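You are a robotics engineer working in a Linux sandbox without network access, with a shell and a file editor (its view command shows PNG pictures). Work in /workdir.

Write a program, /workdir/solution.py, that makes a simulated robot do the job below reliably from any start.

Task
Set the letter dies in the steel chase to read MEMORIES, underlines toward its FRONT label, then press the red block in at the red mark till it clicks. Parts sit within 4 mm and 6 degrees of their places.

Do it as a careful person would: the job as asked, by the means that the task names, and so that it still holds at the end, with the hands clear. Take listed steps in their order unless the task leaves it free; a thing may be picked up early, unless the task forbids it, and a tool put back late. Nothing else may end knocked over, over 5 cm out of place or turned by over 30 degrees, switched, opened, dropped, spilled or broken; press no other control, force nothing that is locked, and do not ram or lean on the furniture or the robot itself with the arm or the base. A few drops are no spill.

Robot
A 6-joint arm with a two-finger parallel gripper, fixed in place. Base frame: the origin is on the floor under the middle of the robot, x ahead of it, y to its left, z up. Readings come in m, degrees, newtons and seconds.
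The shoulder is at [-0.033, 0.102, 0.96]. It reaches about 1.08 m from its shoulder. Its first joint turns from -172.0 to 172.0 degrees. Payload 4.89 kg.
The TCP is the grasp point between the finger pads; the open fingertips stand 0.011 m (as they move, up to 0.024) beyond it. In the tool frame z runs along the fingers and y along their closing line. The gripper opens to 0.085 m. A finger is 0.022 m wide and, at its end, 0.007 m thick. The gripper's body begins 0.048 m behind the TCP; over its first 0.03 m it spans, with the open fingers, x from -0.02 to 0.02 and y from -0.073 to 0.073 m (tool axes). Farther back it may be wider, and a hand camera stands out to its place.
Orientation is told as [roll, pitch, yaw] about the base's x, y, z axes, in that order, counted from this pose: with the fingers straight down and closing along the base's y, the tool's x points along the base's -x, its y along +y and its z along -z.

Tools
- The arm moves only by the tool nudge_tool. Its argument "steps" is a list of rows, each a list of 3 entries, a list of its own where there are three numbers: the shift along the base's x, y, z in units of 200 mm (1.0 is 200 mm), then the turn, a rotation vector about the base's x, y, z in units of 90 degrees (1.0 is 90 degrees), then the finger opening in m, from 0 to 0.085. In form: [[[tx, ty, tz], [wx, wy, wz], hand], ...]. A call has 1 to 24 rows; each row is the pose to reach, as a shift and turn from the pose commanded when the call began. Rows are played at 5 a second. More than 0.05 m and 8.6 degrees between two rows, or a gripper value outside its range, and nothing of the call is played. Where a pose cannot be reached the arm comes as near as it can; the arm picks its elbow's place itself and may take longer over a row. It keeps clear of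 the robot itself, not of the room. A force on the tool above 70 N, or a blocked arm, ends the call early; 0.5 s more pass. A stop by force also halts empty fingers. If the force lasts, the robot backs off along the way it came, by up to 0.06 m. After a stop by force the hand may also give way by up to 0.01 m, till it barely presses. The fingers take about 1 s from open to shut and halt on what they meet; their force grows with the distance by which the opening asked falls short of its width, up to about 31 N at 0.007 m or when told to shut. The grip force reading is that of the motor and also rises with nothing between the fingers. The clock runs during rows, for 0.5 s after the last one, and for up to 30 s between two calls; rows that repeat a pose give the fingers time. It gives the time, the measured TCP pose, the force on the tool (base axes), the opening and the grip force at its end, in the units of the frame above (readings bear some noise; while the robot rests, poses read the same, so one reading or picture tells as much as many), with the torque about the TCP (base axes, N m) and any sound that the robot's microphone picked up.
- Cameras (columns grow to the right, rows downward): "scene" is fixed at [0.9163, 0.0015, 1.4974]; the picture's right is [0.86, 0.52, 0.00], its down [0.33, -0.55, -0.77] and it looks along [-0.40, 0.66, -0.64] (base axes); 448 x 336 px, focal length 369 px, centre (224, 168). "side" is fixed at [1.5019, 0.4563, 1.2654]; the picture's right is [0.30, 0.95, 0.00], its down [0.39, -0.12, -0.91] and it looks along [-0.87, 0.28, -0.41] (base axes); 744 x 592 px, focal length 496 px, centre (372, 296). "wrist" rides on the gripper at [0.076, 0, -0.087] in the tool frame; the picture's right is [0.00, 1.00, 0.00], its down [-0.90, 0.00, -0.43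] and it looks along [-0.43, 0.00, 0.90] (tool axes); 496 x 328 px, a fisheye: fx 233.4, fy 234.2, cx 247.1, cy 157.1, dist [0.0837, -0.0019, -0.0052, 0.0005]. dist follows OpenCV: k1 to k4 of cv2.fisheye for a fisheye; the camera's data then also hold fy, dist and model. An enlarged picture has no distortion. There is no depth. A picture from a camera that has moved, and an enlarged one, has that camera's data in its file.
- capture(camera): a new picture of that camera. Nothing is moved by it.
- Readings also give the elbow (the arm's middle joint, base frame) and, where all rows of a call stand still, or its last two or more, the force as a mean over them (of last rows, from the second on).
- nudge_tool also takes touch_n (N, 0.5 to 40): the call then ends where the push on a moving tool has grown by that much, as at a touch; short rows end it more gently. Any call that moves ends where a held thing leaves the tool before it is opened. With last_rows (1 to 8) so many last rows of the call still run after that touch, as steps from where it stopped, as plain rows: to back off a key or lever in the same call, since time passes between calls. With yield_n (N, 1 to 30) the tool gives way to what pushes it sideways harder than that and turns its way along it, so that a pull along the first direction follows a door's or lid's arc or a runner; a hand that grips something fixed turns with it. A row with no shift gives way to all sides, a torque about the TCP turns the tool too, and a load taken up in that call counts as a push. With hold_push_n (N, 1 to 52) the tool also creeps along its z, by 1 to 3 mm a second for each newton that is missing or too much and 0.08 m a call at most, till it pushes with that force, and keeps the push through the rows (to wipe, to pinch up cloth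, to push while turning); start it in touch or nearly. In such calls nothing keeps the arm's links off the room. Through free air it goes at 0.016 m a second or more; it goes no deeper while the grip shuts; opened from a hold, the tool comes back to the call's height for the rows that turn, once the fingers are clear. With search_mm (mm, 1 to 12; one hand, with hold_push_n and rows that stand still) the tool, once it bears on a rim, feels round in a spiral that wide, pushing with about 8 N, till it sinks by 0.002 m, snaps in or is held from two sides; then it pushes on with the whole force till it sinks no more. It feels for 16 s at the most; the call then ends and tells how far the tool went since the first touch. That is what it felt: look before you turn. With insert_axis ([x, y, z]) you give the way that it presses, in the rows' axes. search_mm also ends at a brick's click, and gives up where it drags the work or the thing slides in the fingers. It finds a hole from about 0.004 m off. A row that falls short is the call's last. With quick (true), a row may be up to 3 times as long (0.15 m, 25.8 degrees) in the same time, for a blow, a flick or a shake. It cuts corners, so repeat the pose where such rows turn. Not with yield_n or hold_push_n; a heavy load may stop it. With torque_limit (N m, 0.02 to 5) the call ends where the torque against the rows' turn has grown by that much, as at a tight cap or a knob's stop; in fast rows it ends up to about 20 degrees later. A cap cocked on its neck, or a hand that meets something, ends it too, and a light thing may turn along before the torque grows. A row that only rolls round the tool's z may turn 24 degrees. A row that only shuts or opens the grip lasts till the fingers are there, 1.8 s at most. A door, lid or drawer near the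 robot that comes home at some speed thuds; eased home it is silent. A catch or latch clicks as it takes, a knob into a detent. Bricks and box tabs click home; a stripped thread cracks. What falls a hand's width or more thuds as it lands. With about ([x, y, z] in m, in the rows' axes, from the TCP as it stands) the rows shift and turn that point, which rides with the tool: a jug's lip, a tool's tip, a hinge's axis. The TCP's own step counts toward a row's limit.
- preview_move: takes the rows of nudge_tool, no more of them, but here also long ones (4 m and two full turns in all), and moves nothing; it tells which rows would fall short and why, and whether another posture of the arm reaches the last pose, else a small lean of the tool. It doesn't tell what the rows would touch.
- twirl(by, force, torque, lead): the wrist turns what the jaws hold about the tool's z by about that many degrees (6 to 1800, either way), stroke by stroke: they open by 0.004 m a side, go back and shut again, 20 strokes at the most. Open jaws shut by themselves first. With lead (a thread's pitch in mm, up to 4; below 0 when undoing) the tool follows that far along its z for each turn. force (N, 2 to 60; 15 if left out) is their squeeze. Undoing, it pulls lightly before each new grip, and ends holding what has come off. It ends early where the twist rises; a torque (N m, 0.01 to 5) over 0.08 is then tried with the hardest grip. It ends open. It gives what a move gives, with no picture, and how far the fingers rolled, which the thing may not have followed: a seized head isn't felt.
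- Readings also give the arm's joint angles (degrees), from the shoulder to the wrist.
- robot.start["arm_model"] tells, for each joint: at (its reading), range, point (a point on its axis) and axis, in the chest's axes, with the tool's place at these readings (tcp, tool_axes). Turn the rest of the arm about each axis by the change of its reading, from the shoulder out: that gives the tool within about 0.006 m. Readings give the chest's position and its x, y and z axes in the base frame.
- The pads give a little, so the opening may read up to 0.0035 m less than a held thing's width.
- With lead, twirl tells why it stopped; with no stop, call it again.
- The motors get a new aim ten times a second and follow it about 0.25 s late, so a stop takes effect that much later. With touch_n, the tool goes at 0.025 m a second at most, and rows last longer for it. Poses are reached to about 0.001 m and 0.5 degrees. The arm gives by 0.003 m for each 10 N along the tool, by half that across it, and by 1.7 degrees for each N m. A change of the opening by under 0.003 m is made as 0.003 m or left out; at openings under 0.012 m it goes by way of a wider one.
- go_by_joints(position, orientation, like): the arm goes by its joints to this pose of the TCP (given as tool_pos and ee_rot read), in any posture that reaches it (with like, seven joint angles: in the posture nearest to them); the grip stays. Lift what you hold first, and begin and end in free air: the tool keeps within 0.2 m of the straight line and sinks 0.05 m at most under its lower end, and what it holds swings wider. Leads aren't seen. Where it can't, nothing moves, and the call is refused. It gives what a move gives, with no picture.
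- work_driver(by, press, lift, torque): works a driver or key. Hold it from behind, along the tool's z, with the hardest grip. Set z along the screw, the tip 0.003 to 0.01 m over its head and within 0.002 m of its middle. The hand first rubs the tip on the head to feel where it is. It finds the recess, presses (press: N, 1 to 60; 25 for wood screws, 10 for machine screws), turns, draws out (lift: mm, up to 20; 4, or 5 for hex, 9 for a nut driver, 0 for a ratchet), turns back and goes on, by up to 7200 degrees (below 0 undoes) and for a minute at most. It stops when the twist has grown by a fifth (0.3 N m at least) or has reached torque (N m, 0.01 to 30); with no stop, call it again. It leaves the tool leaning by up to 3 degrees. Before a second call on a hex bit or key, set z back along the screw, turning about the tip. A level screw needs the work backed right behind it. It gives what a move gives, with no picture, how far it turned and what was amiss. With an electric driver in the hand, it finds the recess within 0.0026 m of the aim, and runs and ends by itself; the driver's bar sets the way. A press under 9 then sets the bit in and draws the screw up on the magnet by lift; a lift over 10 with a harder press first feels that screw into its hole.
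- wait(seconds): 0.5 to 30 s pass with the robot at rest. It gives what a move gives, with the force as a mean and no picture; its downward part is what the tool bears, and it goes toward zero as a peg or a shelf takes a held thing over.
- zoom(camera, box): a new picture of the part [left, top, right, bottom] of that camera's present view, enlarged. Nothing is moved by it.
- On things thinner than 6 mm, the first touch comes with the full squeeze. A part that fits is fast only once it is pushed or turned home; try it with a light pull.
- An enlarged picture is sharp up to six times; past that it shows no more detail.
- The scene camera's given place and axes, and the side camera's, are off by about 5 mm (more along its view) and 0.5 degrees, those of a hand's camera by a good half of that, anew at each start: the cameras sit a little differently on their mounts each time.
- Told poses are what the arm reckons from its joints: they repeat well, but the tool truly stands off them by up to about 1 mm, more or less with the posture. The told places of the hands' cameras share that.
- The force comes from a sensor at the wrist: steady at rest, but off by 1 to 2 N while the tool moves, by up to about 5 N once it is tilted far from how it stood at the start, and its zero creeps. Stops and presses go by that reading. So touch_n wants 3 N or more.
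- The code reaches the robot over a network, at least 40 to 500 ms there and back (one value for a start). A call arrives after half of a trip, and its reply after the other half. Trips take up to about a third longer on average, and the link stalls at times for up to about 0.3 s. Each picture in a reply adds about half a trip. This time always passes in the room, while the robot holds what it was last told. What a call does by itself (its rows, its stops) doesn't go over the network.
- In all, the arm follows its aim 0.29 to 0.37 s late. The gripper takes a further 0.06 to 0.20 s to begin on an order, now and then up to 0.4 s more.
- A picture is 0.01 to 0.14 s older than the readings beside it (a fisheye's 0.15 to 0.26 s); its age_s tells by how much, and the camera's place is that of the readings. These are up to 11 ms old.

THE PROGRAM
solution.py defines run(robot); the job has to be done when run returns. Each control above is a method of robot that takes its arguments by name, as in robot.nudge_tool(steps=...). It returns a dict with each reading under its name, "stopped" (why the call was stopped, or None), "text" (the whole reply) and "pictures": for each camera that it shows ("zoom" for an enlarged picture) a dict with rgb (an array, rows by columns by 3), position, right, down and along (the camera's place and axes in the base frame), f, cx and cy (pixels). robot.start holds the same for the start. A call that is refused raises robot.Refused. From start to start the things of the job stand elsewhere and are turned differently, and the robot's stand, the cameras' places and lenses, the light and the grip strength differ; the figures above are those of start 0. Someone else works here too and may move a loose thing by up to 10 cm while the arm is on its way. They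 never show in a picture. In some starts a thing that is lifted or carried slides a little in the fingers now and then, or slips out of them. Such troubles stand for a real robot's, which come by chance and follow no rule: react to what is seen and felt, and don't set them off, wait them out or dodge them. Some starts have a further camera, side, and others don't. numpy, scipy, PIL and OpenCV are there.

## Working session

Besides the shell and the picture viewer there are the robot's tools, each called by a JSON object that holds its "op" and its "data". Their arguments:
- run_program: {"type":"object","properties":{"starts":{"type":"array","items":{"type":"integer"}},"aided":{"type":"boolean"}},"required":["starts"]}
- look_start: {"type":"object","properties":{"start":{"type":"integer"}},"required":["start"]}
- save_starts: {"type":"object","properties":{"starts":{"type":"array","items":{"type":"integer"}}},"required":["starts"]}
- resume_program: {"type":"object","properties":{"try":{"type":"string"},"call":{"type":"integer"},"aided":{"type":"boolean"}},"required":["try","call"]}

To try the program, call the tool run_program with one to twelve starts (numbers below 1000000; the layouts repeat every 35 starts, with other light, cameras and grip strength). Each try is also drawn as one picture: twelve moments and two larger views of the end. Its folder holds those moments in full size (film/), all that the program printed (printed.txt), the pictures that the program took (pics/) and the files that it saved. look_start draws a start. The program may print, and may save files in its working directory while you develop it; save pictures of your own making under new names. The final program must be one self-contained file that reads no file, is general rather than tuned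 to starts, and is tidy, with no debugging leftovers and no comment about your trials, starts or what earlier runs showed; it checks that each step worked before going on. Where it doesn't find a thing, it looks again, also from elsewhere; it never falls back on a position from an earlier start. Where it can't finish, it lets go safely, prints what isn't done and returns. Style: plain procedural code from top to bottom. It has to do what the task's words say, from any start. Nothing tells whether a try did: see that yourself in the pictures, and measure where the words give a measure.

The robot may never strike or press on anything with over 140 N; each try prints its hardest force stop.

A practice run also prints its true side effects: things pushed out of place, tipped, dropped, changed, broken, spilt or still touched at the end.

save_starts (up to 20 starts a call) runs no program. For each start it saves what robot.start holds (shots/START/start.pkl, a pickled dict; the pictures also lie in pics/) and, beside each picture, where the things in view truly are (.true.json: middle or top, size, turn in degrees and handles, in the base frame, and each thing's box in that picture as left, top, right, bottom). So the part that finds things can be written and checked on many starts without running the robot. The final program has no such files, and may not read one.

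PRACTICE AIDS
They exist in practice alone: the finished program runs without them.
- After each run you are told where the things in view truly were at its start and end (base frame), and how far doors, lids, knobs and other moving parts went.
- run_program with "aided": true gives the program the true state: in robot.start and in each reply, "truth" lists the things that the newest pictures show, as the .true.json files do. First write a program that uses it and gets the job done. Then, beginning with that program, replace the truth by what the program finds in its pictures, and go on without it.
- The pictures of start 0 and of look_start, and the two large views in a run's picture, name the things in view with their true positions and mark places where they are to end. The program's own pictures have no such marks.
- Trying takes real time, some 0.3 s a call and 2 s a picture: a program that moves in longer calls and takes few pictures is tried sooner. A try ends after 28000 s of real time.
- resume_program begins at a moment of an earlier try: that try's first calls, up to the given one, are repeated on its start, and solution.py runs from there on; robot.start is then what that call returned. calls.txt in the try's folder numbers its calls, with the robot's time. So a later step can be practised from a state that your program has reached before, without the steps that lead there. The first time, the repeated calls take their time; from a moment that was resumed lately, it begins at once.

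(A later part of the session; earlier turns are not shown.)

```bash
cd /workdir && cat src/1_model.py && cat src/2_*.py
```

```text
"""Sets the letter dies in the chase to read MEMORIES and locks them with the red block.

Lengths are in millimetres and angles in degrees; poses are 4 x 4 matrices in the base frame.
The chase's frame lies on the table under the middle of its slot, x in the reading direction
and the FRONT label toward -y. A part (die or block) has its frame at its middle, with the
axes of the chase once it is in place.
"""
import itertools

import cv2
import numpy as np
from numpy.linalg import inv, norm
from scipy import ndimage
from scipy.spatial.transform import Rotation

WORD = "MEMORIES"
BLOCK = "red block"
UNREAD = "fallen die"
X, Y, Z = np.eye(3)
FAR = 10000.0

PART_HALF = np.array([8.0, 11.0, 13.0])
FACE_Z = 13.7
PART_BOX = np.array([-PART_HALF, [*PART_HALF[:2], FACE_Z]])
BLOCK_CHAMFER, DIE_CHAMFER = 2.0, 0.6

CHASE_HALF = np.array([95.3, 31.2, 9.3])
FLOOR_Z, RIM_Z, LABEL_Z = 8.0, 18.1, 18.6
SLOT_END, SLOT_SIDE = 73.3, 11.35
LABEL = (-85.5, 85.5, -27.7, -14.5)
RED_MARK = (57.2, 73.15, -26.6, -15.65)
MARK_MIDDLE = np.array([65.15, -21.1, LABEL_Z])

FINGERTIP = 23.7  # beyond the TCP, with the fingers nearly shut
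WIDE = 85.0
TRAVEL_Z = 90.0  # of the TCP over the table
HAND_MARGIN = 2.2
REACH_MARGIN = 5.0
EDGE_GRIP_COST = 500.0
LEAST_GAIN = 50.0  # square millimetres of its colour that make a part count as seen

# The pale share (in ninths) of each square millimetre of the dies' faces.
LETTERS = "MEORIS"
FACE_ART = """
.............. .............. .............. .............. .............. ..............
.............. ..4444444444.. .............. .............. .....5993..... ....356653....
.1221....222.. ..9999999999.. ....356652.... .2999999974... .....5993..... ..2899999981..
.3997....9991. ..9986666666.. ..179999995... .29999999995.. .....5993..... ..8994236996..
.39991..39991. ..996......... ..7984125994.. .2993...1799.. .....5993..... .1995....675..
.39794..59791. ..996......... .2992....599.. .2993....3991. .....5993..... .1996.........
.39697..87791. ..9972222221.. .597.....1992. .2993....5991. .....5993..... ..7998531.....
.395691294791. ..9999999994.. .696......993. .19965556996.. .....5993..... ..179999984...
.395394591791. ..9998888883.. .696......993. .1999999995... .....5993..... ....25799996..
.39519677.791. ..996......... .498.....1992. .199644798.... .....5993..... ........38992.
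.395.6995.791. ..996......... .2993....698.. .1993..1995... .....5993..... .123.....3993.
.396.3992.791. ..996......... ..6995236993.. .1993...5992.. .....5993..... .5993....4992.
.395.198..791. ..99877777772. ...69999994... .1993....898.. .....5993..... .19997557998..
..1...11...1.. ..99999999993. ....245541.... .1883....3884. .....5993..... ..2899999971..
.............. ..33333333331. .............. .............. .....5993..... ....244431....
.............. .............. .............. .............. .............. ..............
.............. .............. .............. .............. .............. ..............
.277777777772. .277777777772. .277777777772. .277777777772. .277777777772. .277777777772.
.399999999993. .399999999993. .399999999993. .399999999993. .399999999993. .399999999993.
.............. .............. .............. .............. .............. ..............
"""
FACES = {
    letter: np.float32([list(map(int, row))
                        for row in FACE_ART.replace(".", "0").split()[k::len(LETTERS)]]) / 9
    for k, letter in enumerate(LETTERS)
}


# ---------------------------------------------------------------- geometry

def unit(vectors):
    return vectors / np.maximum(norm(vectors, axis=-1, keepdims=True), 1e-9)


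def frame(position=(0, 0, 0), turn=(0, 0, 0)):
    pose = np.eye(4)
    pose[:3, :3] = cv2.Rodrigues(np.radians(np.array(turn, float)))[0]
    pose[:3, 3] = position
    return pose


def frames(positions, turns):
    poses = np.tile(np.eye(4), (len(positions), 1, 1))
    poses[:, :3, :3] = Rotation.from_rotvec(turns, degrees=True).as_matrix()
    poses[:, :3, 3] = positions
    return poses


def apply(pose, points):
    return np.asarray(points) @ pose[:3, :3].T + pose[:3, 3]


def turned(pose, pivot, turn):
    return frame(pivot, turn) @ frame(-pivot) @ pose


def turn_between(first, second):
    return Rotation.from_matrix(second[:3, :3] @ first[:3, :3].T).as_rotvec(degrees=True)


def heading(vector):
    return np.degrees(np.arctan2(vector[1], vector[0]))


def angle(first, second):
    return np.degrees(np.arccos(np.clip(unit(first) @ unit(second), -1, 1)))


def wrapped(degrees):
    return (degrees + 180) % 360 - 180


def grid(xs, ys, zs):
    return np.array(list(itertools.product(xs, ys, zs)), float)


def rectangle(left, right, front, back, z):
    return np.array([[left, front, z], [right, front, z], [right, back, z], [left, back, z]])


def sides(corners):
    return np.stack([corners, np.roll(corners, -1, axis=0)], axis=1)


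def placed(pose, boxes):
    """Boxes, given by two corners in a pose's frame, each as its middle and three half edges."""
    halves = np.abs(boxes[:, 1] - boxes[:, 0])[:, :, None] / 2 * pose[:3, :3].T
    return np.concatenate([apply(pose, boxes.mean(axis=1, keepdims=True)), halves], axis=1)


def least_gap(first, second):
    """The least gap between two sets of placed boxes, by their separating axes."""
    first, second = np.broadcast_arrays(first[:, None], second[None])
    edges = np.concatenate([first[:, :, 1:], second[:, :, 1:]], axis=2)
    crossed = np.cross(edges[:, :, :3].repeat(3, axis=2), edges[:, :, [3, 4, 5] * 3])
    axes = unit(np.concatenate([edges, crossed], axis=2))
    apart = np.abs((axes * (first - second)[:, :, :1]).sum(axis=3))
    return (apart - np.abs(axes @ edges.swapaxes(2, 3)).sum(axis=3)).max(axis=2).min()


def chase_boxes():
    x, y, _ = CHASE_HALF
    walls = np.array([[[-x, SLOT_SIDE, 0], [x, y, RIM_Z]], [[SLOT_END, -y, 0], [x, y, RIM_Z]]])
    return np.concatenate([walls, walls * [-1, -1, 1], [[[-x, -y, 0], [x, y, FLOOR_Z]]]])


def chase_edges():
    x, y, _ = CHASE_HALF
    outlines = [rectangle(*LABEL, LABEL_Z), rectangle(*RED_MARK, LABEL_Z),
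                rectangle(-SLOT_END, SLOT_END, -SLOT_SIDE, SLOT_SIDE, RIM_Z),
                rectangle(-x, x, -y, y, RIM_Z)]
    return np.concatenate([sides(outline) for outline in outlines])


def part_corners(kind):
    """Three rings of corners: the foot, the upper end of its chamfer, and the head."""
    x, y, z = PART_HALF
    cut = BLOCK_CHAMFER if kind == BLOCK else DIE_CHAMFER
    return np.array([rectangle(cut - x, x - cut, cut - y, y - cut, -z),
                     rectangle(-x, x, -y, y, cut - z), rectangle(-x, x, -y, y, z)])


def part_edges(kind, eye):
    """The edges of a part that are seen from a point in its own frame."""
    corners = part_corners(kind).reshape(-1, 3)
    faces = [[3, 2, 1, 0], [8, 9, 10, 11]]
    faces += [[ring + k, ring + (k + 1) % 4, ring + 4 + (k + 1) % 4, ring + 4 + k]
              for ring in (0, 4) for k in range(4)]
    pairs = set()
    for face in faces:
        a, b, c = corners[face[:3]]
        if np.cross(b - a, c - b) @ (eye - a) > 0:
            pairs |= {tuple(sorted(pair)) for pair in zip(face, face[1:] + face[:1])}
    return corners[np.array(sorted(pairs))]


def solve(residuals, spread, rounds=3):
    """Robust least squares near zero; spread is each unknown's likely size (0 fixes it)."""
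    spread = np.array(spread, float)
    free = spread > 0
    prior = 1 / spread[free] ** 2
    values = np.zeros(len(spread))
    for _ in range(rounds):
        misfit = residuals(values)
        slopes = np.array([(residuals(values + step) - misfit) / 0.15
                           for step in 0.15 * np.eye(len(spread))[free]])
        weighted = slopes / (1 + (misfit / 2) ** 2)
        values[free] -= np.linalg.solve(weighted @ slopes.T + np.diag(prior),
                                        weighted @ misfit + prior * values[free])
    return values


def adjusted(pose, values):
    return pose @ frame(values[:3], values[3:])


# ---------------------------------------------------------------- pictures

def make_view(picture, mount):
    """A picture with its camera's pose; mount corrects the pose that is told."""
    axes = np.column_stack([picture[name] for name in ("right", "down", "along")])
    told = frame(1000 * np.array(picture["position"]),
                 Rotation.from_matrix(axes).as_rotvec(degrees=True))
    rgb = np.float32(picture["rgb"])
    return dict(picture, rgb=rgb, told=told, pose=told @ mount,
                hidden=0 * rgb[..., 0], depth=0 * rgb[..., 0] + FAR)


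def fisheye_radius(view, off_axis):
    return off_axis * np.polyval([*view["dist"][::-1], 1], off_axis ** 2)


def project(view, points):
    local = (points - view["pose"][:3, 3]) @ view["pose"][:3, :3]
    across, depth = local[..., :2], local[..., 2:]
    if view.get("model") == "fisheye":
        off_axis = np.arctan2(norm(across, axis=-1, keepdims=True), depth)
        flat = unit(across) * fisheye_radius(view, off_axis)
    else:
        flat = across / np.maximum(depth, 1)
    return flat * [view["f"], view.get("fy", view["f"])] + [view["cx"], view["cy"]]


def ray(view, pixel):
    flat = (np.array(pixel) - [view["cx"], view["cy"]]) / [view["f"], view.get("fy", view["f"])]
    if view.get("model") == "fisheye":
        angles = np.linspace(0, 1.5, 300)
        flat = unit(flat) * np.tan(np.interp(norm(flat), fisheye_radius(view, angles), angles))
    return view["pose"][:3, :3] @ unit(np.append(flat, 1))


def at_height(view, pixel, z):
    eye, way = view["pose"][:3, 3], ray(view, pixel)
    return eye + way * (z - eye[2]) / min(way[2], -0.05)


def pixels_per_mm(view, point):
    return view["f"] / norm(point - view["pose"][:3, 3])


def sample(image, pixels, outside=0.0):
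    where = np.float32(pixels.reshape(-1, pixels.shape[-2], 2) - 0.5)
    values = cv2.remap(image, where, None, cv2.INTER_LINEAR, borderValue=outside)
    return values.reshape(pixels.shape[:-1] + image.shape[2:])


def in_front(view, points):
    """Which points lie before all that is known to stand in a view."""
    depth = sample(view["depth"], project(view, points))
    return norm(points - view["pose"][:3, 3], axis=-1) < depth + 1


def blurred(image, sigma):
    return cv2.GaussianBlur(image, (0, 0), max(float(sigma), 0.2))


def correlation(values, pattern):
    values = values - values.mean(axis=-1, keepdims=True)
    return unit(values) @ unit(pattern - pattern.mean())


def silhouette(view, solids):
    """A mask of what the convex solids, each given by its corners, cover in a view."""
    mask = np.zeros(view["rgb"].shape[:2], np.uint8)
    for corners in solids:
        pixels = np.clip(project(view, corners.reshape(-1, 3)) - 0.5, -9000, 9000)
        cv2.fillConvexPoly(mask, cv2.convexHull(np.int32(16 * pixels)), 1, shift=4)
    return mask


def box_depth(view, pose, box):
    """How far each pixel's ray goes until it meets a box, which is given by two corners."""
    rows, columns = np.indices(view["depth"].shape) + 0.5
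    rays = unit(np.dstack([columns - view["cx"], rows - view["cy"], 0 * rows + view["f"]]))
    eye = inv(pose) @ view["pose"]
    crossings = (box[:, None, None] - eye[:3, 3]) / (rays @ eye[:3, :3].T + 1e-9)
    enters, leaves = crossings.min(axis=0).max(axis=2), crossings.max(axis=0).min(axis=2)
    return np.float32(np.where(enters < leaves, enters, FAR))


def solids_of(parts):
    return [apply(part["pose"], part_corners(part["kind"]) * 1.08) for part in parts]


def redness(view):
    red, green, blue = cv2.split(blurred(view["rgb"], 0.7))
    return (red - green - np.abs(green - blue)) / (red + green + blue + 30)


def colour_mask(view, kind):
    """The pixels that have the red of the block, or the brass of the dies."""
    if kind == BLOCK:
        return redness(view) > 0.15
    red, green, blue = cv2.split(blurred(view["rgb"], 1))
    return ((green - blue) / (green + blue + 16) > 0.45) & (green > 0.4 * red) & (green < 1.2 * red)


# ---------------------------------------------------------------- fitting models to pictures

def trace_edges(view, pose, edges, reach):
    """Seeks a model's edges up to reach from where they are expected in a view."""
    scale = pixels_per_mm(view, pose[:3, 3])
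    points, ways = [], []
    for start, end in edges:
        count = int(norm(end - start) / 1.5)
        points += [start + (end - start) * (k + 1) / (count + 1) for k in range(count)]
        ways += [unit(end - start)] * count
    points, ways = np.array(points), np.array(ways)
    pixels = project(view, apply(pose, points))
    along = unit(project(view, apply(pose, points + ways)) - pixels)
    normals = along[:, ::-1] * [-1, 1]
    steps = np.arange(-reach * scale - 2.5, reach * scale + 2.6, 0.25)
    lines = pixels[:, None] + steps[:, None] * normals[:, None]
    profile = np.mean([sample(view["rgb"], lines + k * along[:, None]) for k in range(-2, 3)], 0)
    contrast = norm(ndimage.gaussian_filter1d(profile, 4, axis=1, order=1), axis=2)[:, 6:-6]
    best = contrast.argmax(axis=1)
    in_sight = sample(view["hidden"], lines, outside=1.0).max(axis=1) < 0.5
    in_sight &= in_front(view, apply(pose, points))
    found = in_sight & (contrast.max(axis=1) > 0.25) & (best > 0) & (best < contrast.shape[1] - 1)
    pixels = pixels + steps[best + 6, None] * normals
    return dict(points=points[found], normals=normals[found], pixels=pixels[found],
                noise=max(0.4, 0.12 * scale), expected=in_sight.sum())


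def edge_misfit(view, pose, trace):
    offsets = project(view, apply(pose, trace["points"])) - trace["pixels"]
    return (offsets * trace["normals"]).sum(axis=1) / trace["noise"]


def fit_edges(views, pose, kind, spread, reaches=(2.5, 1.5, 1.2)):
    """Fits a part, or the chase for kind None. Gives the pose and the share of edges met."""
    for reach in reaches:
        traces = []
        for view in views:
            eye = apply(inv(pose), view["pose"][:3, 3])
            edges = part_edges(kind, eye) if kind else chase_edges()
            traces.append(trace_edges(view, pose, edges, reach))

        def misfit(values):
            return np.concatenate([edge_misfit(view, adjusted(pose, values), trace)
                                   for view, trace in zip(views, traces)])

        pose = adjusted(pose, solve(misfit, spread))
    met = np.sum(np.abs(misfit(np.zeros(6))) < 2.5)
    return pose, met / max(sum(trace["expected"] for trace in traces), 20)


def support(view, kind, pose):
    """How strongly a view bears out the edges, and the letter, of a part at this pose."""
    ends = project(view, apply(pose, part_edges(kind, apply(inv(pose), view["pose"][:3, 3]))))
    ways = ends[:, 1] - ends[:, 0]
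    pixels = np.linspace(ends[:, 0], ends[:, 1], 14, axis=1)[:, 1:-1]
    across = unit(ways[:, None, ::-1]) * [-1, 1] * 0.7 * pixels_per_mm(view, pose[:3, 3])
    inner, outer = (np.sqrt(sample(view["rgb"], pixels + side * across)) for side in (1, -1))
    jumps = norm((inner - outer).reshape(-1, 3, 4, 3).mean(axis=2), axis=2)
    strength = np.average(np.log1p(2 * jumps).mean(axis=1), weights=norm(ways, axis=1))
    if kind in FACES:
        face = np.sqrt(sample(view["rgb"], project(view, apply(pose, face_points(1))))[..., 1])
        strength += correlation(blurred(face, 0.6).ravel(), blurred(FACES[kind], 0.6).ravel())
    return strength


def fit_mount(views, chases):
    """Finds how the wrist camera sits from several views and the chase's pose in each."""
    traces = [trace_edges(view, pose, chase_edges(), 0.8) for view, pose in zip(views, chases)]

    def misfit(values):
        mount, chase = adjusted(frame(), values[:6]), adjusted(chases[0], values[6:])
        return np.concatenate([edge_misfit(dict(view, pose=view["told"] @ mount), chase, trace)
                               for view, trace in zip(views, traces)])

    values = solve(misfit, [3, 3, 3, 0.3, 0.3, 0.3, 10, 10, 10, 0, 0, 2], rounds=25)
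    met = np.mean(np.abs(misfit(values)) < 2.5)
    return adjusted(frame(), values[:6]), adjusted(chases[0], values[6:]), met


def spot_chase(view):
    """The likeliest pose of the chase, from its red mark and white label, with its score."""
    shades = [(grid([*range(-44, 54, 8), 77, 82], [-24, -18.5], [LABEL_Z]), 1.0),
              (grid([-83, -75, -67, -59, -51], [-26, -16], [LABEL_Z]), 0.85),
              (grid([-83.5], [-24, -22, -20, -18], [LABEL_Z]), 0.85),
              (grid([-79, -72, -65, -58, -51], [-21], [LABEL_Z]), 0.6),
              (grid([61, 65, 69], [-23, -19], [LABEL_Z]), 0.15),
              (grid([-93, -90.5, -88, 89, 92], [-25, -21, -17], [RIM_Z]), 0.3),
              (grid(range(-84, 85, 12), [-9, 6, 26], [RIM_Z]), 0.25)]
    points = np.concatenate([group for group, _ in shades]) - MARK_MIDDLE
    pattern = np.concatenate([np.full(len(group), shade) for group, shade in shades])
    yaws = np.arange(0, 360, 1.5)
    fans = np.array([apply(frame(turn=yaw * Z), points) for yaw in yaws])
    red, green = blurred(redness(view), 0.8), blurred(view["rgb"][..., 1], 0.5)
    marks = []
    for level in (0.06, 0.2):
        blobs, count = ndimage.label(red > level)
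        numbers = np.arange(1, count + 1)
        for number in numbers[np.argsort(-ndimage.sum(red ** 3, blobs, numbers))[:12]]:
            rows, columns = np.nonzero(blobs == number)
            marks.append((ray(view, [columns.mean() + 0.5, rows.mean() + 0.5]), len(rows)))
    best = (0.0, None)
    for way, area in marks:
        for distance in np.geomspace(120, 2400, 150):
            if way[2] > -0.15 or not 0.3 < area / (-175 * way[2] * (view["f"] / distance) ** 2) < 4:
                continue
            mark = view["pose"][:3, 3] + way * distance
            values = sample(green, project(view, mark + fans), outside=128.0)
            scores = correlation(values, pattern)
            if scores.max() > best[0]:
                best = (scores.max(), frame(mark, yaws[scores.argmax()] * Z) @ frame(-MARK_MIDDLE))
    return best


def face_points(fineness):
    xs = (np.arange(14 * fineness) + 0.5) / fineness - 7
    ys = 10 - (np.arange(20 * fineness) + 0.5) / fineness
    return np.stack(np.broadcast_arrays(xs[None], ys[:, None], FACE_Z), axis=-1)


def fit_face(views, pose, letter, spread):
    """Fits a die by its printed face. Gives the pose and the least likeness in the views."""
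    points = face_points(3)
    pattern = blurred(FACES[letter], 0.6).ravel()
    x, y, _ = face_points(1).reshape(-1, 3).T
    lighting = np.linalg.qr(np.column_stack([pattern, pattern * x, pattern * y, x * 0 + 1, x, y]))[0]
    images = [blurred(view["rgb"][..., 1], 0.12 * pixels_per_mm(view, pose[:3, 3]))
              for view in views]

    def patches(values):
        world = apply(adjusted(pose, values), points)
        cells = [sample(image, project(view, world)).reshape(20, 3, 14, 3).mean(axis=(1, 3))
                 for view, image in zip(views, images)]
        return np.array([blurred(cell, 0.6).ravel() for cell in cells])

    def misfit(values):
        seen = patches(values)
        rest = seen - seen @ lighting @ lighting.T
        return (rest / (0.2 * seen.std(axis=1, keepdims=True) + 0.1)).ravel()

    values = solve(misfit, spread, rounds=7)
    return adjusted(pose, values), correlation(patches(values), pattern).min()


def read_dies(view, middle, radius):
    """The dies that show their letters near a point, taken to have them at its height."""
    steps = np.arange(-radius, radius) + 0.5
    plane = middle + np.stack(np.broadcast_arrays(steps[None], -steps[:, None], 0.0), axis=-1)
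    image = blurred(view["rgb"][..., 1], 0.55 * pixels_per_mm(view, middle))
    flat = np.pad(sample(image, project(view, plane)), radius // 2, mode="edge")
    centre = (len(flat) - 1) / 2
    hits = []
    for yaw in range(0, 360, 10):
        upright = cv2.warpAffine(flat, cv2.getRotationMatrix2D((centre, centre), -yaw, 1), flat.shape)
        variance = cv2.blur(upright ** 2, (14, 20)) - cv2.blur(upright, (14, 20)) ** 2
        for letter, face in FACES.items():
            scores = cv2.matchTemplate(upright, blurred(face, 0.7), cv2.TM_CCOEFF_NORMED)
            peaks = (scores > 0.65) & (scores == cv2.dilate(scores, None))
            for row, column in np.argwhere(peaks & (variance[10:-9, 7:-6] > 60)):
                offset = [column + 6.5 - centre, centre - row - 9.5, -FACE_Z]
                hits.append((scores[row, column], letter, frame(middle, yaw * Z) @ frame(offset)))
    hits.sort(key=lambda hit: -hit[0])
    dies = []
    while hits:
        rivals = [norm((pose - hits[0][2])[:3, 3]) < 10 for _, _, pose in hits]
        readings = []
        for _, letter, pose in list(itertools.compress(hits, rivals))[:6]:
            pose, _ = fit_face([view], pose, letter, [2, 2, 0, 0, 0, 10])
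            _, likeness = fit_face([view], pose, letter, [20, 20, 20, 1, 1, 5])
            readings.append(dict(kind=letter, pose=pose, likeness=likeness))
        dies.append(max(readings, key=lambda die: die["likeness"]))
        hits = [hit for hit, rival in zip(hits, rivals) if not rival]
    return [die for die in dies if die["likeness"] > 0.92]


def blobs_of(mask):
    """The patches of a mask, each as its own mask with its middle pixel."""
    mask = cv2.morphologyEx(np.uint8(mask), cv2.MORPH_OPEN, np.ones((3, 3), np.uint8))
    count, numbers, stats, middles = cv2.connectedComponentsWithStats(mask)
    return [(numbers == k, middles[k] + 0.5) for k in range(1, count) if stats[k, 4] > 80]


def colour_gain(views, kind, poses):
    """For each pose, the area where a part would cover its own colour less that where it wouldn't."""
    cells = np.linspace(-0.8, 0.8, 5)
    cube = np.concatenate([np.roll(grid([-1, 1], cells, cells), axis, axis=1) for axis in range(3)])
    printed = (cube[:, 2] == 1) & (kind != BLOCK)
    turns = poses[:, :3, :3].transpose(0, 2, 1)
    points = cube * PART_HALF @ turns + poses[:, None, :3, 3]
    facets = 0.16 * PART_HALF.prod() / PART_HALF * np.trunc(cube) @ turns
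    gains = []
    for view in views:
        areas = np.maximum((facets * unit(view["pose"][:3, 3] - points)).sum(axis=2), 0)
        votes = sample(view["votes"], project(view, points))
        votes = np.where(printed, -0.5 * np.maximum(votes, 0), votes)
        gains.append((areas * votes * in_front(view, points)).sum(axis=1))
    return np.mean(gains, axis=0)


def search_solid(views, kind, chase, middle, half):
    """Poses, best first, that explain most of a kind's colour in a box of the chase's frame."""
    def rated(poses):
        places = np.clip(poses[:, :3, 3], middle - half, middle + half)
        on_top = (np.abs(places[:, :2]) < CHASE_HALF[:2]).all(axis=1)
        places[:, 2] = np.where(on_top, np.clip(places[:, 2], 15, 49), np.clip(places[:, 2], 7, 19))
        poses[:, :3, 3] = places
        return poses, colour_gain(views, kind, chase @ poses)

    def climbed(poses, steps):
        poses, gains = rated(poses)
        for step in steps:
            shifts, turns = chance.normal(0, step, (2, len(poses), 3))
            tried, values = rated(poses @ frames(shifts, 6 * turns))
            poses[values > gains], gains = tried[values > gains], np.maximum(values, gains)
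        return poses[np.argsort(-gains)], gains.max()

    chance = np.random.default_rng(0)
    shifts, turns = chance.uniform(-1, 1, (2, 5000, 3))
    poses, _ = climbed(frames(middle + half * shifts, 150 * turns), [])
    poses, _ = climbed(poses[:250], np.linspace(3, 1.5, 30))
    poses, _ = climbed(poses[:60], np.linspace(1.5, 0.5, 40))
    # The part's sides are so alike that any of them may have been taken for another.
    quarter_turns = frames(np.zeros((24, 3)), Rotation.create_group("O").as_rotvec(degrees=True))
    poses, gain = climbed(np.concatenate(poses[:3, None] @ quarter_turns), np.linspace(1, 0.3, 50))
    return chase @ poses, gain


def laid_flat(pose, table_z):
    """The pose of a part that rests on the table with the face that is nearest to it."""
    up = pose[:3, np.abs(pose[2, :3]).argmax()]
    up = up * np.sign(up[2])
    pose = turned(pose, pose[:3, 3], angle(up, Z) * unit(np.cross(up, Z)))
    pose[2, 3] = table_z + PART_HALF @ np.abs(pose[2, :3])
    return pose


def fit_solid(views, kind, chase, pose):
    """Refines a part's rough pose by its edges. Gives a merit to compare rivals by, and the pose."""
    flat, spread = laid_flat(pose, chase[2, 3]), np.array([2, 2, 2, 6, 6, 6])
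    nearly_flat = norm(turn_between(pose, flat)) < 15 and abs((pose - flat)[2, 3]) < 4
    if nearly_flat or any(np.abs(inv(chase) @ pose)[:2, 3] > CHASE_HALF[:2] + 18):
        up = np.abs(flat[2, :3]).round()
        pose, spread = flat, spread * np.append(1 - up, up)
    pose, met = fit_edges(views, pose, kind, spread, (2, 1.2, 0.8))
    merits = []
    for view in views:
        votes = view["votes"] * silhouette(view, [apply(pose, part_corners(kind))])
        merits.append(votes.sum() / pixels_per_mm(view, pose[:3, 3]) ** 2
                      + 100 * (met + support(view, kind, pose)))
    return np.mean(merits) + colour_gain(views, kind, pose[None])[0], pose
```

```bash
cd /workdir && cat src/3_arm.py && cat src/4_look.py
```

```text
# ---------------------------------------------------------------- the arm

def measure_arm(start):
    """The few measures of the arm that decide what it reaches."""
    model = start["arm_model"]
    points, axes = 1000 * np.array(model["point"]), np.array(model["axis"])
    links = np.diff(points[[1, 3, 4]], axis=0)
    return dict(base=1000 * np.array(start["chest position"]) + points[0],
                offset=(points[6] - points[0]) @ axes[1],
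                span=norm(np.cross(links, axes[1]), axis=1).sum(),
                link=abs((points[6] - points[5]) @ axes[5]),
                hand=(1000 * np.array(model["tcp"]) - points[5]) @ axes[6],
                twist=min(np.abs(model["range"][6])) - 4)


def wrist(arm, position, approach):
    """The end of the forearm and the way of the link that leads from it to the hand."""
    joint = position - arm["hand"] * approach
    out = joint - arm["base"]
    swing = np.radians(heading(out)) - np.arcsin(min(arm["offset"] / norm(out[:2]), 1))
    link = unit(np.cross(approach, [-np.sin(swing), np.cos(swing), 0]))
    return joint - arm["link"] * link, link


def twist_of(arm, tool):
    """The angle of the last joint at a pose of the tool."""
    _, link = wrist(arm, tool[:3, 3], tool[:3, 2])
    return heading([-link @ tool[:3, 0], link @ tool[:3, 1]])


def tool_by_twist(arm, position, approach, twist):
    _, link = wrist(arm, position, approach)
    tool = frame(position)
    tool[:3, :3] = np.column_stack([-link, np.cross(link, approach), approach])
    return tool @ frame(turn=twist * Z)


def tool_by_yaw(position, yaw, tilt=0):
    """Fingers down, the camera looking toward yaw; a tilt above zero raises the camera."""
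    return frame(position, yaw * Z) @ frame(turn=(180 + tilt) * Y)


def reaches(arm, tool, margin=REACH_MARGIN):
    forearm, _ = wrist(arm, tool[:3, 3], tool[:3, 2])
    return norm(forearm - arm["base"]) <= arm["span"] - margin


def within_reach(arm, tool, pivot, axis=None):
    """Leans the hand about a pivot toward the robot until the arm reaches it."""
    axis = unit(np.cross(pivot - arm["base"], Z)) if axis is None else axis
    for lean in range(50):
        if reaches(arm, turned(tool, pivot, lean * axis)):
            return turned(tool, pivot, lean * axis)
    raise RuntimeError("a place is out of reach")


def note(job, reply):
    turn = Rotation.from_euler("xyz", reply["ee_rot"], degrees=True).as_rotvec(degrees=True)
    job["tool"] = frame(1000 * np.array(reply["tool_pos"]), turn) @ frame(turn=180 * Y)
    job["width"] = 1000 * reply["width"]
    job["clicks"] += "click" in reply["text"] or "snap" in reply["text"]


def in_hand(job):
    return dict(job["held"], pose=job["tool"] @ job["held"]["pose"])


def play(job, poses, **options):
    """Plays poses as rows. They count from the measured pose, which takes out its error."""
    rows = [[((pose - job["tool"])[:3, 3] / 200).tolist(),
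             (turn_between(job["tool"], pose) / 90).tolist(), job["opening"] / 1000]
            for pose in poses]
    reply = job["robot"].nudge_tool(steps=rows, **options)
    note(job, reply)
    if job["held"] and job["width"] < 10:
        job["held"] = None
        raise RuntimeError("a part has slipped out of the fingers")
    return reply["stopped"]


def way_between(arm, start, goal, pace):
    """Poses from start to goal that keep the last joint within its range."""
    ends = np.array([[*pose[:3, 3], *pose[:3, 2], twist_of(arm, pose)] for pose in (start, goal)])
    ends[1, 6] = np.clip(ends[1, 6], -arm["twist"] - 2, arm["twist"] + 2)
    for count in itertools.count(int(norm((goal - start)[:3, 3]) / pace) + 1):
        way = [tool_by_twist(arm, state[:3], unit(state[3:6]), state[6])
               for state in np.linspace(*ends, count + 1)]
        if all(norm(turn_between(a, b)) < 8 for a, b in zip(way, way[1:])):
            return way[1:]


def move(job, *goals, pace=40, rest=0, touch=None):
    """Moves through the goals. With touch (N), tells whether a touch ended the move."""
    way = []
    for start, goal in zip((job["tool"], *goals), goals):
        way += way_between(job["arm"], start, goal, pace)
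    way += way[-1:] * rest
    options = dict(touch_n=touch) if touch else {}
    for first in range(0, len(way), 20):
        lead_in = way_between(job["arm"], job["tool"], way[first], 48)
        stopped = play(job, (lead_in + way[first + 1:first + 20])[:24], **options)
        if stopped and touch:
            return True
        if stopped:
            raise RuntimeError(f"a move was stopped ({stopped})")
    return False


def set_fingers(job, opening):
    job["opening"] = opening
    play(job, [job["tool"]])


def raised(job, tool):
    """The pose at travelling height above a pose."""
    tool = frame(max(job["chase"][2, 3] + TRAVEL_Z - tool[2, 3], 0) * Z) @ tool
    return within_reach(job["arm"], tool, apply(tool, FINGERTIP * Z))


def travel(job, goal, rest=1):
    """Goes up, across and down to a pose in free air."""
    over = [raised(job, pose) for pose in (job["tool"], goal)
            if pose[2, 3] < job["chase"][2, 3] + TRAVEL_Z - 2]
    move(job, *over, goal, rest=rest)
    if norm((goal - job["tool"])[:3, 3]) > 4:
        move(job, goal, rest=rest)


def hand_boxes(opening):
    """The hand in the tool's frame as boxes, each by two corners; the camera comes last."""
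    inner, tip = opening / 2, FINGERTIP - 13 * (opening / WIDE) ** 3
    finger = np.array([[[-11, inner, tip - 38], [11, inner + 7.5, tip]],
                       [[-8, inner + 7, tip - 40], [8, inner + 13.3, tip - 5.5]],
                       [[-18, inner + 2, -48], [18, inner + 36, tip - 36]]])
    body = np.array([[[-20, -73, -78], [20, 73, -48]], [[58, -20, -115], [100, 20, -75]]])
    return np.concatenate([finger, finger * [1, -1, 1], body])


def obstacles(job, part=None):
    """The table, the chase and all parts but the given one, as placed boxes."""
    fixed = np.array([[[-FAR, -FAR, -100], [FAR, FAR, 0]], CHASE_HALF * [[-1, -1, 0], [1, 1, 2]]])
    boxes = [placed(job["chase"], fixed)]
    for other in job["parts"]:
        box = PART_BOX if other["kind"] in FACES else 15 * np.sign(PART_BOX)
        if other is not part:
            boxes.append(placed(other["pose"], box[None]))
    return np.concatenate(boxes)


def clearance(boxes, tool, opening):
    return least_gap(boxes, placed(tool, hand_boxes(opening)))


# ---------------------------------------------------------------- looking

def zoom(job, camera, pixel, half):
    size = np.array(job["robot"].start["pictures"][camera]["rgb"].shape[1::-1])
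    half = int(np.clip(half, 36, size.min() // 2))
    u, v = (int(value) for value in np.clip(pixel, half, size - half))
    reply = job["robot"].zoom(camera=camera, box=[u - half, v - half, u + half, v + half])
    view = make_view(reply["pictures"]["zoom"], job["mount"] if camera == "wrist" else frame())
    if camera == "wrist":
        hand = [apply(job["tool"], grid(*box.T)) for box in hand_boxes(job["width"])[:-1]]
        view["hidden"] += silhouette(view, hand + solids_of([in_hand(job)] if job["held"] else []))
    return view


def look(job, target, radius):
    """An enlarged picture of a place, taken from where the hand is."""
    lens = dict(job["lens"], pose=job["tool"] @ job["eye"] @ job["mount"])
    return zoom(job, "wrist", project(lens, target), radius * pixels_per_mm(lens, target))


def aim_camera(job, target, distance, yaw, tilt=0):
    tool = tool_by_yaw(target, yaw, tilt) @ frame(-apply(job["eye"], distance * Z))
    if not job["held"]:
        job["opening"] = WIDE
    travel(job, within_reach(job["arm"], tool, target))


def bench(job):
    """The chase's frame, turned half round if need be so that y leads away from the robot."""
    chase = job["chase"]
    return chase @ frame(turn=180 * Z * (chase[:3, 1] @ (chase[:3, 3] - job["arm"]["base"]) < 0))


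def over_chase(job, point, margin=0):
    return all(np.abs(apply(inv(job["chase"]), point)[:2]) < CHASE_HALF[:2] + margin)


def on_chase(job):
    return [part for part in job["parts"] if over_chase(job, part["pose"][:3, 3])]


def off_chase(job):
    return [part for part in job["parts"] if not over_chase(job, part["pose"][:3, 3])]


def chase_in(view):
    score, pose = spot_chase(view)
    if score < 0.55:
        return None
    sight = apply(pose, MARK_MIDDLE) - view["pose"][:3, 3]
    fits = [fit_edges([view], frame(stretch * sight) @ pose, None, [20, 20, 20, 0, 0, 3], (3, 3, 2, 1.5))
            for stretch in np.linspace(-0.09, 0.24, 12)]
    pose, met = max(fits, key=lambda fit: fit[1])
    return pose if met > 0.5 and score + met > 1.35 else None


def scan_for_chase(job, camera):
    """Goes through a camera's view in enlarged tiles, from the middle outward."""
    picture = job["robot"].start["pictures"][camera]
    middle, half = np.array(picture["rgb"].shape[1::-1]) / 2, max(picture["f"] / 4, 80)
    spans = [np.linspace(half - size, size - half, 2 * int(size / half - 0.2) + 1) for size in middle]
    for offset in sorted(itertools.product(*spans), key=lambda at: np.hypot(at[0], at[1] - 10)):
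        pose = chase_in(zoom(job, camera, middle + offset, half))
        if pose is not None and norm(pose[:3, 3] - job["arm"]["base"]) < 1.4 * job["arm"]["span"]:
            yield pose


def chase_sightings(job):
    """Where the fixed cameras see the chase, and then the wrist camera from several sides."""
    arm, home = job["arm"], job["tool"]
    for camera in ("scene", "side"):
        if camera in job["robot"].start["pictures"]:
            yield from scan_for_chase(job, camera)
    for turn in (0, 50, -50, 100, -100):
        move(job, tool_by_yaw(home[:3, 3], heading(home[:3, 3] - arm["base"]) + turn, -20), rest=1)
        yield from scan_for_chase(job, "wrist")


def find_chase(job):
    """Finds the chase, then measures it and the wrist camera's mounting from all round."""
    for job["chase"] in chase_sightings(job):
        views, poses = [], []
        for turn, tilt, distance in ((0, -10, 340), (75, 0, 220), (20, -22, 200),
                                     (-40, 8, 220), (-100, 0, 220)):
            middle = apply(job["chase"], LABEL_Z * Z)
            aim_camera(job, middle, distance, heading(bench(job)[:3, 1]) + turn, tilt)
            view = look(job, middle, 110 if views else 150)
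            pose = chase_in(view)
            if pose is not None:
                job["chase"] = pose
                views.append(view)
                poses.append(pose)
            elif not views:
                break
        if len(views) >= 4:
            mount, chase, met = fit_mount(views, poses)
            if met > 0.7:
                job["mount"], job["chase"] = mount, chase
                return
    job["chase"] = None
    raise RuntimeError("the chase is not to be found")


def track_chase(job, view):
    """Brings the chase's pose up to date; tells whether it is seen where it was."""
    view = dict(view, hidden=view["hidden"] + silhouette(view, solids_of(job["parts"])))
    pose, met = fit_edges([view], job["chase"], None, [0.3, 0.3, 0, 0, 0, 0.1], (2, 1))
    if met > 0.45:
        job["chase"] = pose
    return met > 0.45


def view_chase(job, turn, tilt):
    """A close view of the whole chase, which is sought from farther off if it has moved."""
    for distance in (215, 330, 215):
        middle, yaw = apply(job["chase"], LABEL_Z * Z), heading(bench(job)[:3, 1]) + turn
        ahead = 55 if job["held"] else 20
        aim_camera(job, apply(frame(middle, yaw * Z), ahead * X), distance, yaw, tilt)
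        view = look(job, middle, distance - 105)
        if not track_chase(job, view):
            pose = chase_in(view)
            if pose is not None:
                job["parts"] = off_chase(job)
                job["chase"] = frame((job["chase"] - pose)[2, 3] * Z) @ pose
        elif distance < 300:
            return view
    raise RuntimeError("the chase is no longer where it was")


def free_colour(job, view, kind):
    """A kind's colour in a view, without the red mark and the dies that were read."""
    if kind == BLOCK:
        known = [apply(job["chase"], rectangle(*np.add(RED_MARK, [-1, 1, -1, 1]), LABEL_Z))]
    else:
        known = solids_of([die for die in job["parts"] if die["kind"] in FACES])
    view = dict(view, hidden=view["hidden"] + silhouette(view, known))
    return view, colour_mask(view, kind) & (view["hidden"] == 0)


def with_votes(job, view, kind):
    """A view with the depth of what is known, and each pixel's vote for or against a kind."""
    boxes = [(job["chase"], box) for box in chase_boxes()]
    boxes += [(die["pose"], PART_BOX) for die in job["parts"] if die["kind"] in FACES]
    masked, colour = free_colour(job, view, kind)
    glaring = (view["rgb"][..., 0] > 240) & ~colour
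    votes = np.float32((2.0 * colour - 1) * ((masked["hidden"] == 0) & ~glaring))
    return dict(view, depth=np.min([box_depth(view, *box) for box in boxes], axis=0),
                votes=blurred(votes, pixels_per_mm(view, job["chase"][:3, 3])))


def apart(first, second):
    return norm((first["pose"] - second["pose"])[:2, 3])


def enter(job, part):
    """Puts a part on the list in place of whatever loose part was known there."""
    job["parts"] = [other for other in job["parts"] if "seat" in other
                    or apart(other, part) > (12 if other["kind"] in FACES else 20)] + [part]


def forget(job, part):
    job["parts"] = [other for other in job["parts"] if other is not part]


def doubt(job, part):
    """How often a part was looked for in vain at this one's place."""
    return sum(apart(missed, part) < 25 for missed in job["misses"])


def rough_parts(job, view):
    """The rough places on the table of the block and of dies that show no letter."""
    fringe = np.pad(view["hidden"][3:-3, 3:-3], 3, constant_values=1)
    fringe = cv2.dilate(fringe, np.ones((9, 9))) > 0
    parts = []
    for kind in (BLOCK, UNREAD):
        for blob, pixel in blobs_of(free_colour(job, view, kind)[1]):
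            middle = at_height(view, pixel, job["chase"][2, 3] + 11)
            sight = apply(inv(view["pose"]), middle)
            area = blob.sum() * sight[2] ** 3 / norm(sight) / view["f"] ** 2
            x, y, _ = apply(inv(bench(job)), middle)
            if 200 < area < 1200 and abs(x) < 400 and -380 < y < 200 and not (blob & fringe).any():
                parts.append(dict(kind=kind, pose=frame(middle)))
    dies = [die for die in job["parts"] if die["kind"] in FACES]
    return [part for part in parts if all(apart(part, die) > 13 for die in dies)]


def list_parts(job, target, radius):
    """Enters the parts that are seen on the table round a point."""
    view = look(job, target, 0.8 * radius)
    view["hidden"] += silhouette(view, solids_of(on_chase(job)))
    middle = np.append(target[:2], job["chase"][2, 3] + PART_HALF[2] + FACE_Z)
    for die in read_dies(view, middle, radius):
        if not over_chase(job, die["pose"][:3, 3], 5):
            enter(job, die)
    for part in rough_parts(job, view):
        if not over_chase(job, part["pose"][:3, 3]):
            enter(job, part)


def dies_in_row(job):
    """The dies in the slot, from its start, as far as they spell the word."""
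    seated = sorted((part for part in job["parts"] if "seat" in part), key=lambda die: die["seat"])
    row = []
    for die, letter in zip(seated, WORD):
        if die["kind"] != letter:
            break
        row.append(die)
    return row


def read_chase(job, view):
    """Enters the dies that show their letters on the chase; those in the slot get a seat."""
    for die in read_dies(view, apply(job["chase"], (FLOOR_Z + PART_HALF[2] + FACE_Z) * Z), 100):
        local = inv(job["chase"]) @ die["pose"]
        if abs(local[0, 3]) < SLOT_END - 6 and abs(local[1, 3]) < 1.3 and angle(local[:3, 0], X) < 5:
            die["seat"] = local[0, 3]
        if over_chase(job, die["pose"][:3, 3]) and seat_is_free(job, die):
            enter(job, die)


def seat_is_free(job, die):
    return all(apart(die, other) > 12 for other in job["parts"] if "seat" in other)


def check_row(job, thorough=False):
    """Enters what is in and on the chase; from three sides if that isn't just the known row."""
    before, views = on_chase(job), []
    for turn, tilt in ((0, 0), (60, -10), (-60, -10)):
        views.append(view_chase(job, turn, tilt))
        if len(views) == 1:
            job["parts"] = off_chase(job)
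        read_chase(job, views[-1])
        if len(dies_in_row(job)) == len(on_chase(job)) >= len(before) and not thorough:
            return
    # A die that had a seat and is no longer read keeps it only if a stray part may cover it.
    read, strays = job["parts"], []
    job["parts"] = read + [die for die in before if "seat" in die and seat_is_free(job, die)]
    for kind in (BLOCK, UNREAD):
        poses, gain = search_solid([with_votes(job, view, kind) for view in views], kind,
                                   job["chase"], 28 * Z, CHASE_HALF + 18)
        stray = dict(kind=kind, pose=poses[0])
        if gain > LEAST_GAIN and doubt(job, stray) < 2:
            strays.append(stray)
    job["parts"] = job["parts"] if strays else read
    for stray in strays:
        enter(job, stray)


def survey(job):
    """Looks at the chase, then over the table from place after place until all parts are found."""
    check_row(job, thorough=True)
    job["parts"] = [part for part in job["parts"] if over_chase(job, part["pose"][:3, 3], 15)]
    for x, y, turn in ((0, -50, 0), (-190, -40, 90), (190, -40, -90), (0, 90, 0),
                       (0, -200, 0), (120, -120, -45), (-120, -120, 45)):
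        yaw = heading(bench(job)[:3, 1]) + turn
        station = frame(apply(bench(job), [x, y, 0]), yaw * Z)
        for aside in (0, 230, -230):
            kinds = [part["kind"] for part in job["parts"]
                     if part["kind"] in FACES or not doubt(job, part)]
            if BLOCK in kinds and len(kinds) - kinds.count(BLOCK) >= len(WORD):
                return
            if not aside:
                aim_camera(job, station[:3, 3], 320, yaw)
            list_parts(job, apply(station, [-65, aside, 0]), 170)


def inspect_solid(job, kind, middle):
    """Measures a part that may lie any way up, from several sides; None if it isn't there."""
    stations = [(110, -5, 0), (45, -10, 0), (0, 0, 72), (-45, -10, 0), (-110, -5, 0)]
    chase, views = job["chase"], []
    for turn, tilt, ahead in stations if over_chase(job, middle, 25) else stations[1:-1]:
        yaw = heading(middle - job["arm"]["base"]) + turn
        aim_camera(job, apply(frame(middle, yaw * Z), ahead * X), 190, yaw, tilt)
        views.append(with_votes(job, look(job, middle, 48), kind))
    poses, gain = search_solid(views, kind, chase, apply(inv(chase), middle), np.array([20, 20, 30]))
    if gain < LEAST_GAIN:
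        return None
    _, pose = max((fit_solid(views, kind, chase, pose) for pose in poses), key=lambda fit: fit[0])
    return dict(kind=kind, pose=pose)


def inspect(job, part, yaw):
    """Measures a part from close by, by its letter or else by its shape."""
    middle = part["pose"][:3, 3]
    forget(job, part)
    if part["kind"] != BLOCK and not over_chase(job, middle, 5):
        aim_camera(job, middle, 195, yaw)
        list_parts(job, middle, 86)
        for die in job["parts"]:
            if die["kind"] in FACES and apart(die, part) < (25 if die["kind"] == part["kind"] else 13):
                return die
    found = inspect_solid(job, BLOCK if part["kind"] == BLOCK else UNREAD, middle)
    if not found:
        job["misses"].append(part)
        raise RuntimeError(f"the {part['kind']} is no longer where it was")
    enter(job, found)
    return found


def measure_held(job):
    """Measures how the held part sits in the fingers, and gives the view."""
    kind, tool = job["held"]["kind"], job["tool"]
    expected = tool @ job["held"]["pose"]
    view = look(job, expected[:3, 3], 42)
    bare = dict(view, hidden=0 * view["hidden"])
    closing = np.abs(job["held"]["pose"][1, :3]).round()
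    # One picture shows depth poorly, so a part counts as slid only where that fits much better.
    pose, _ = fit_edges([bare], expected, kind, [0.3, 0.3, 0, 0, 0, 0], (1.2, 0.7))
    askew = abs((pose - expected)[:3, 3] @ tool[:3, 0])
    fits = [(support(bare, kind, pose) + 0.3 - 0.22 * askew, pose)]
    for drop, pitch in itertools.product(range(-4, 13, 2), range(-24, 25, 8)):
        pose = frame(-drop * Z) @ expected @ frame(turn=pitch * closing)
        for turning in (0, 6):
            pose, _ = fit_edges([bare], pose, kind, [0.05, 0.05, 3, *turning * closing], (1.5, 0.7))
            turn = norm(turn_between(pose, expected))
            fits.append((support(bare, kind, pose) - 0.07 * np.sqrt(turn), pose))
    job["held"]["pose"] = inv(tool) @ max(fits, key=lambda fit: fit[0])[1]
    return view
```

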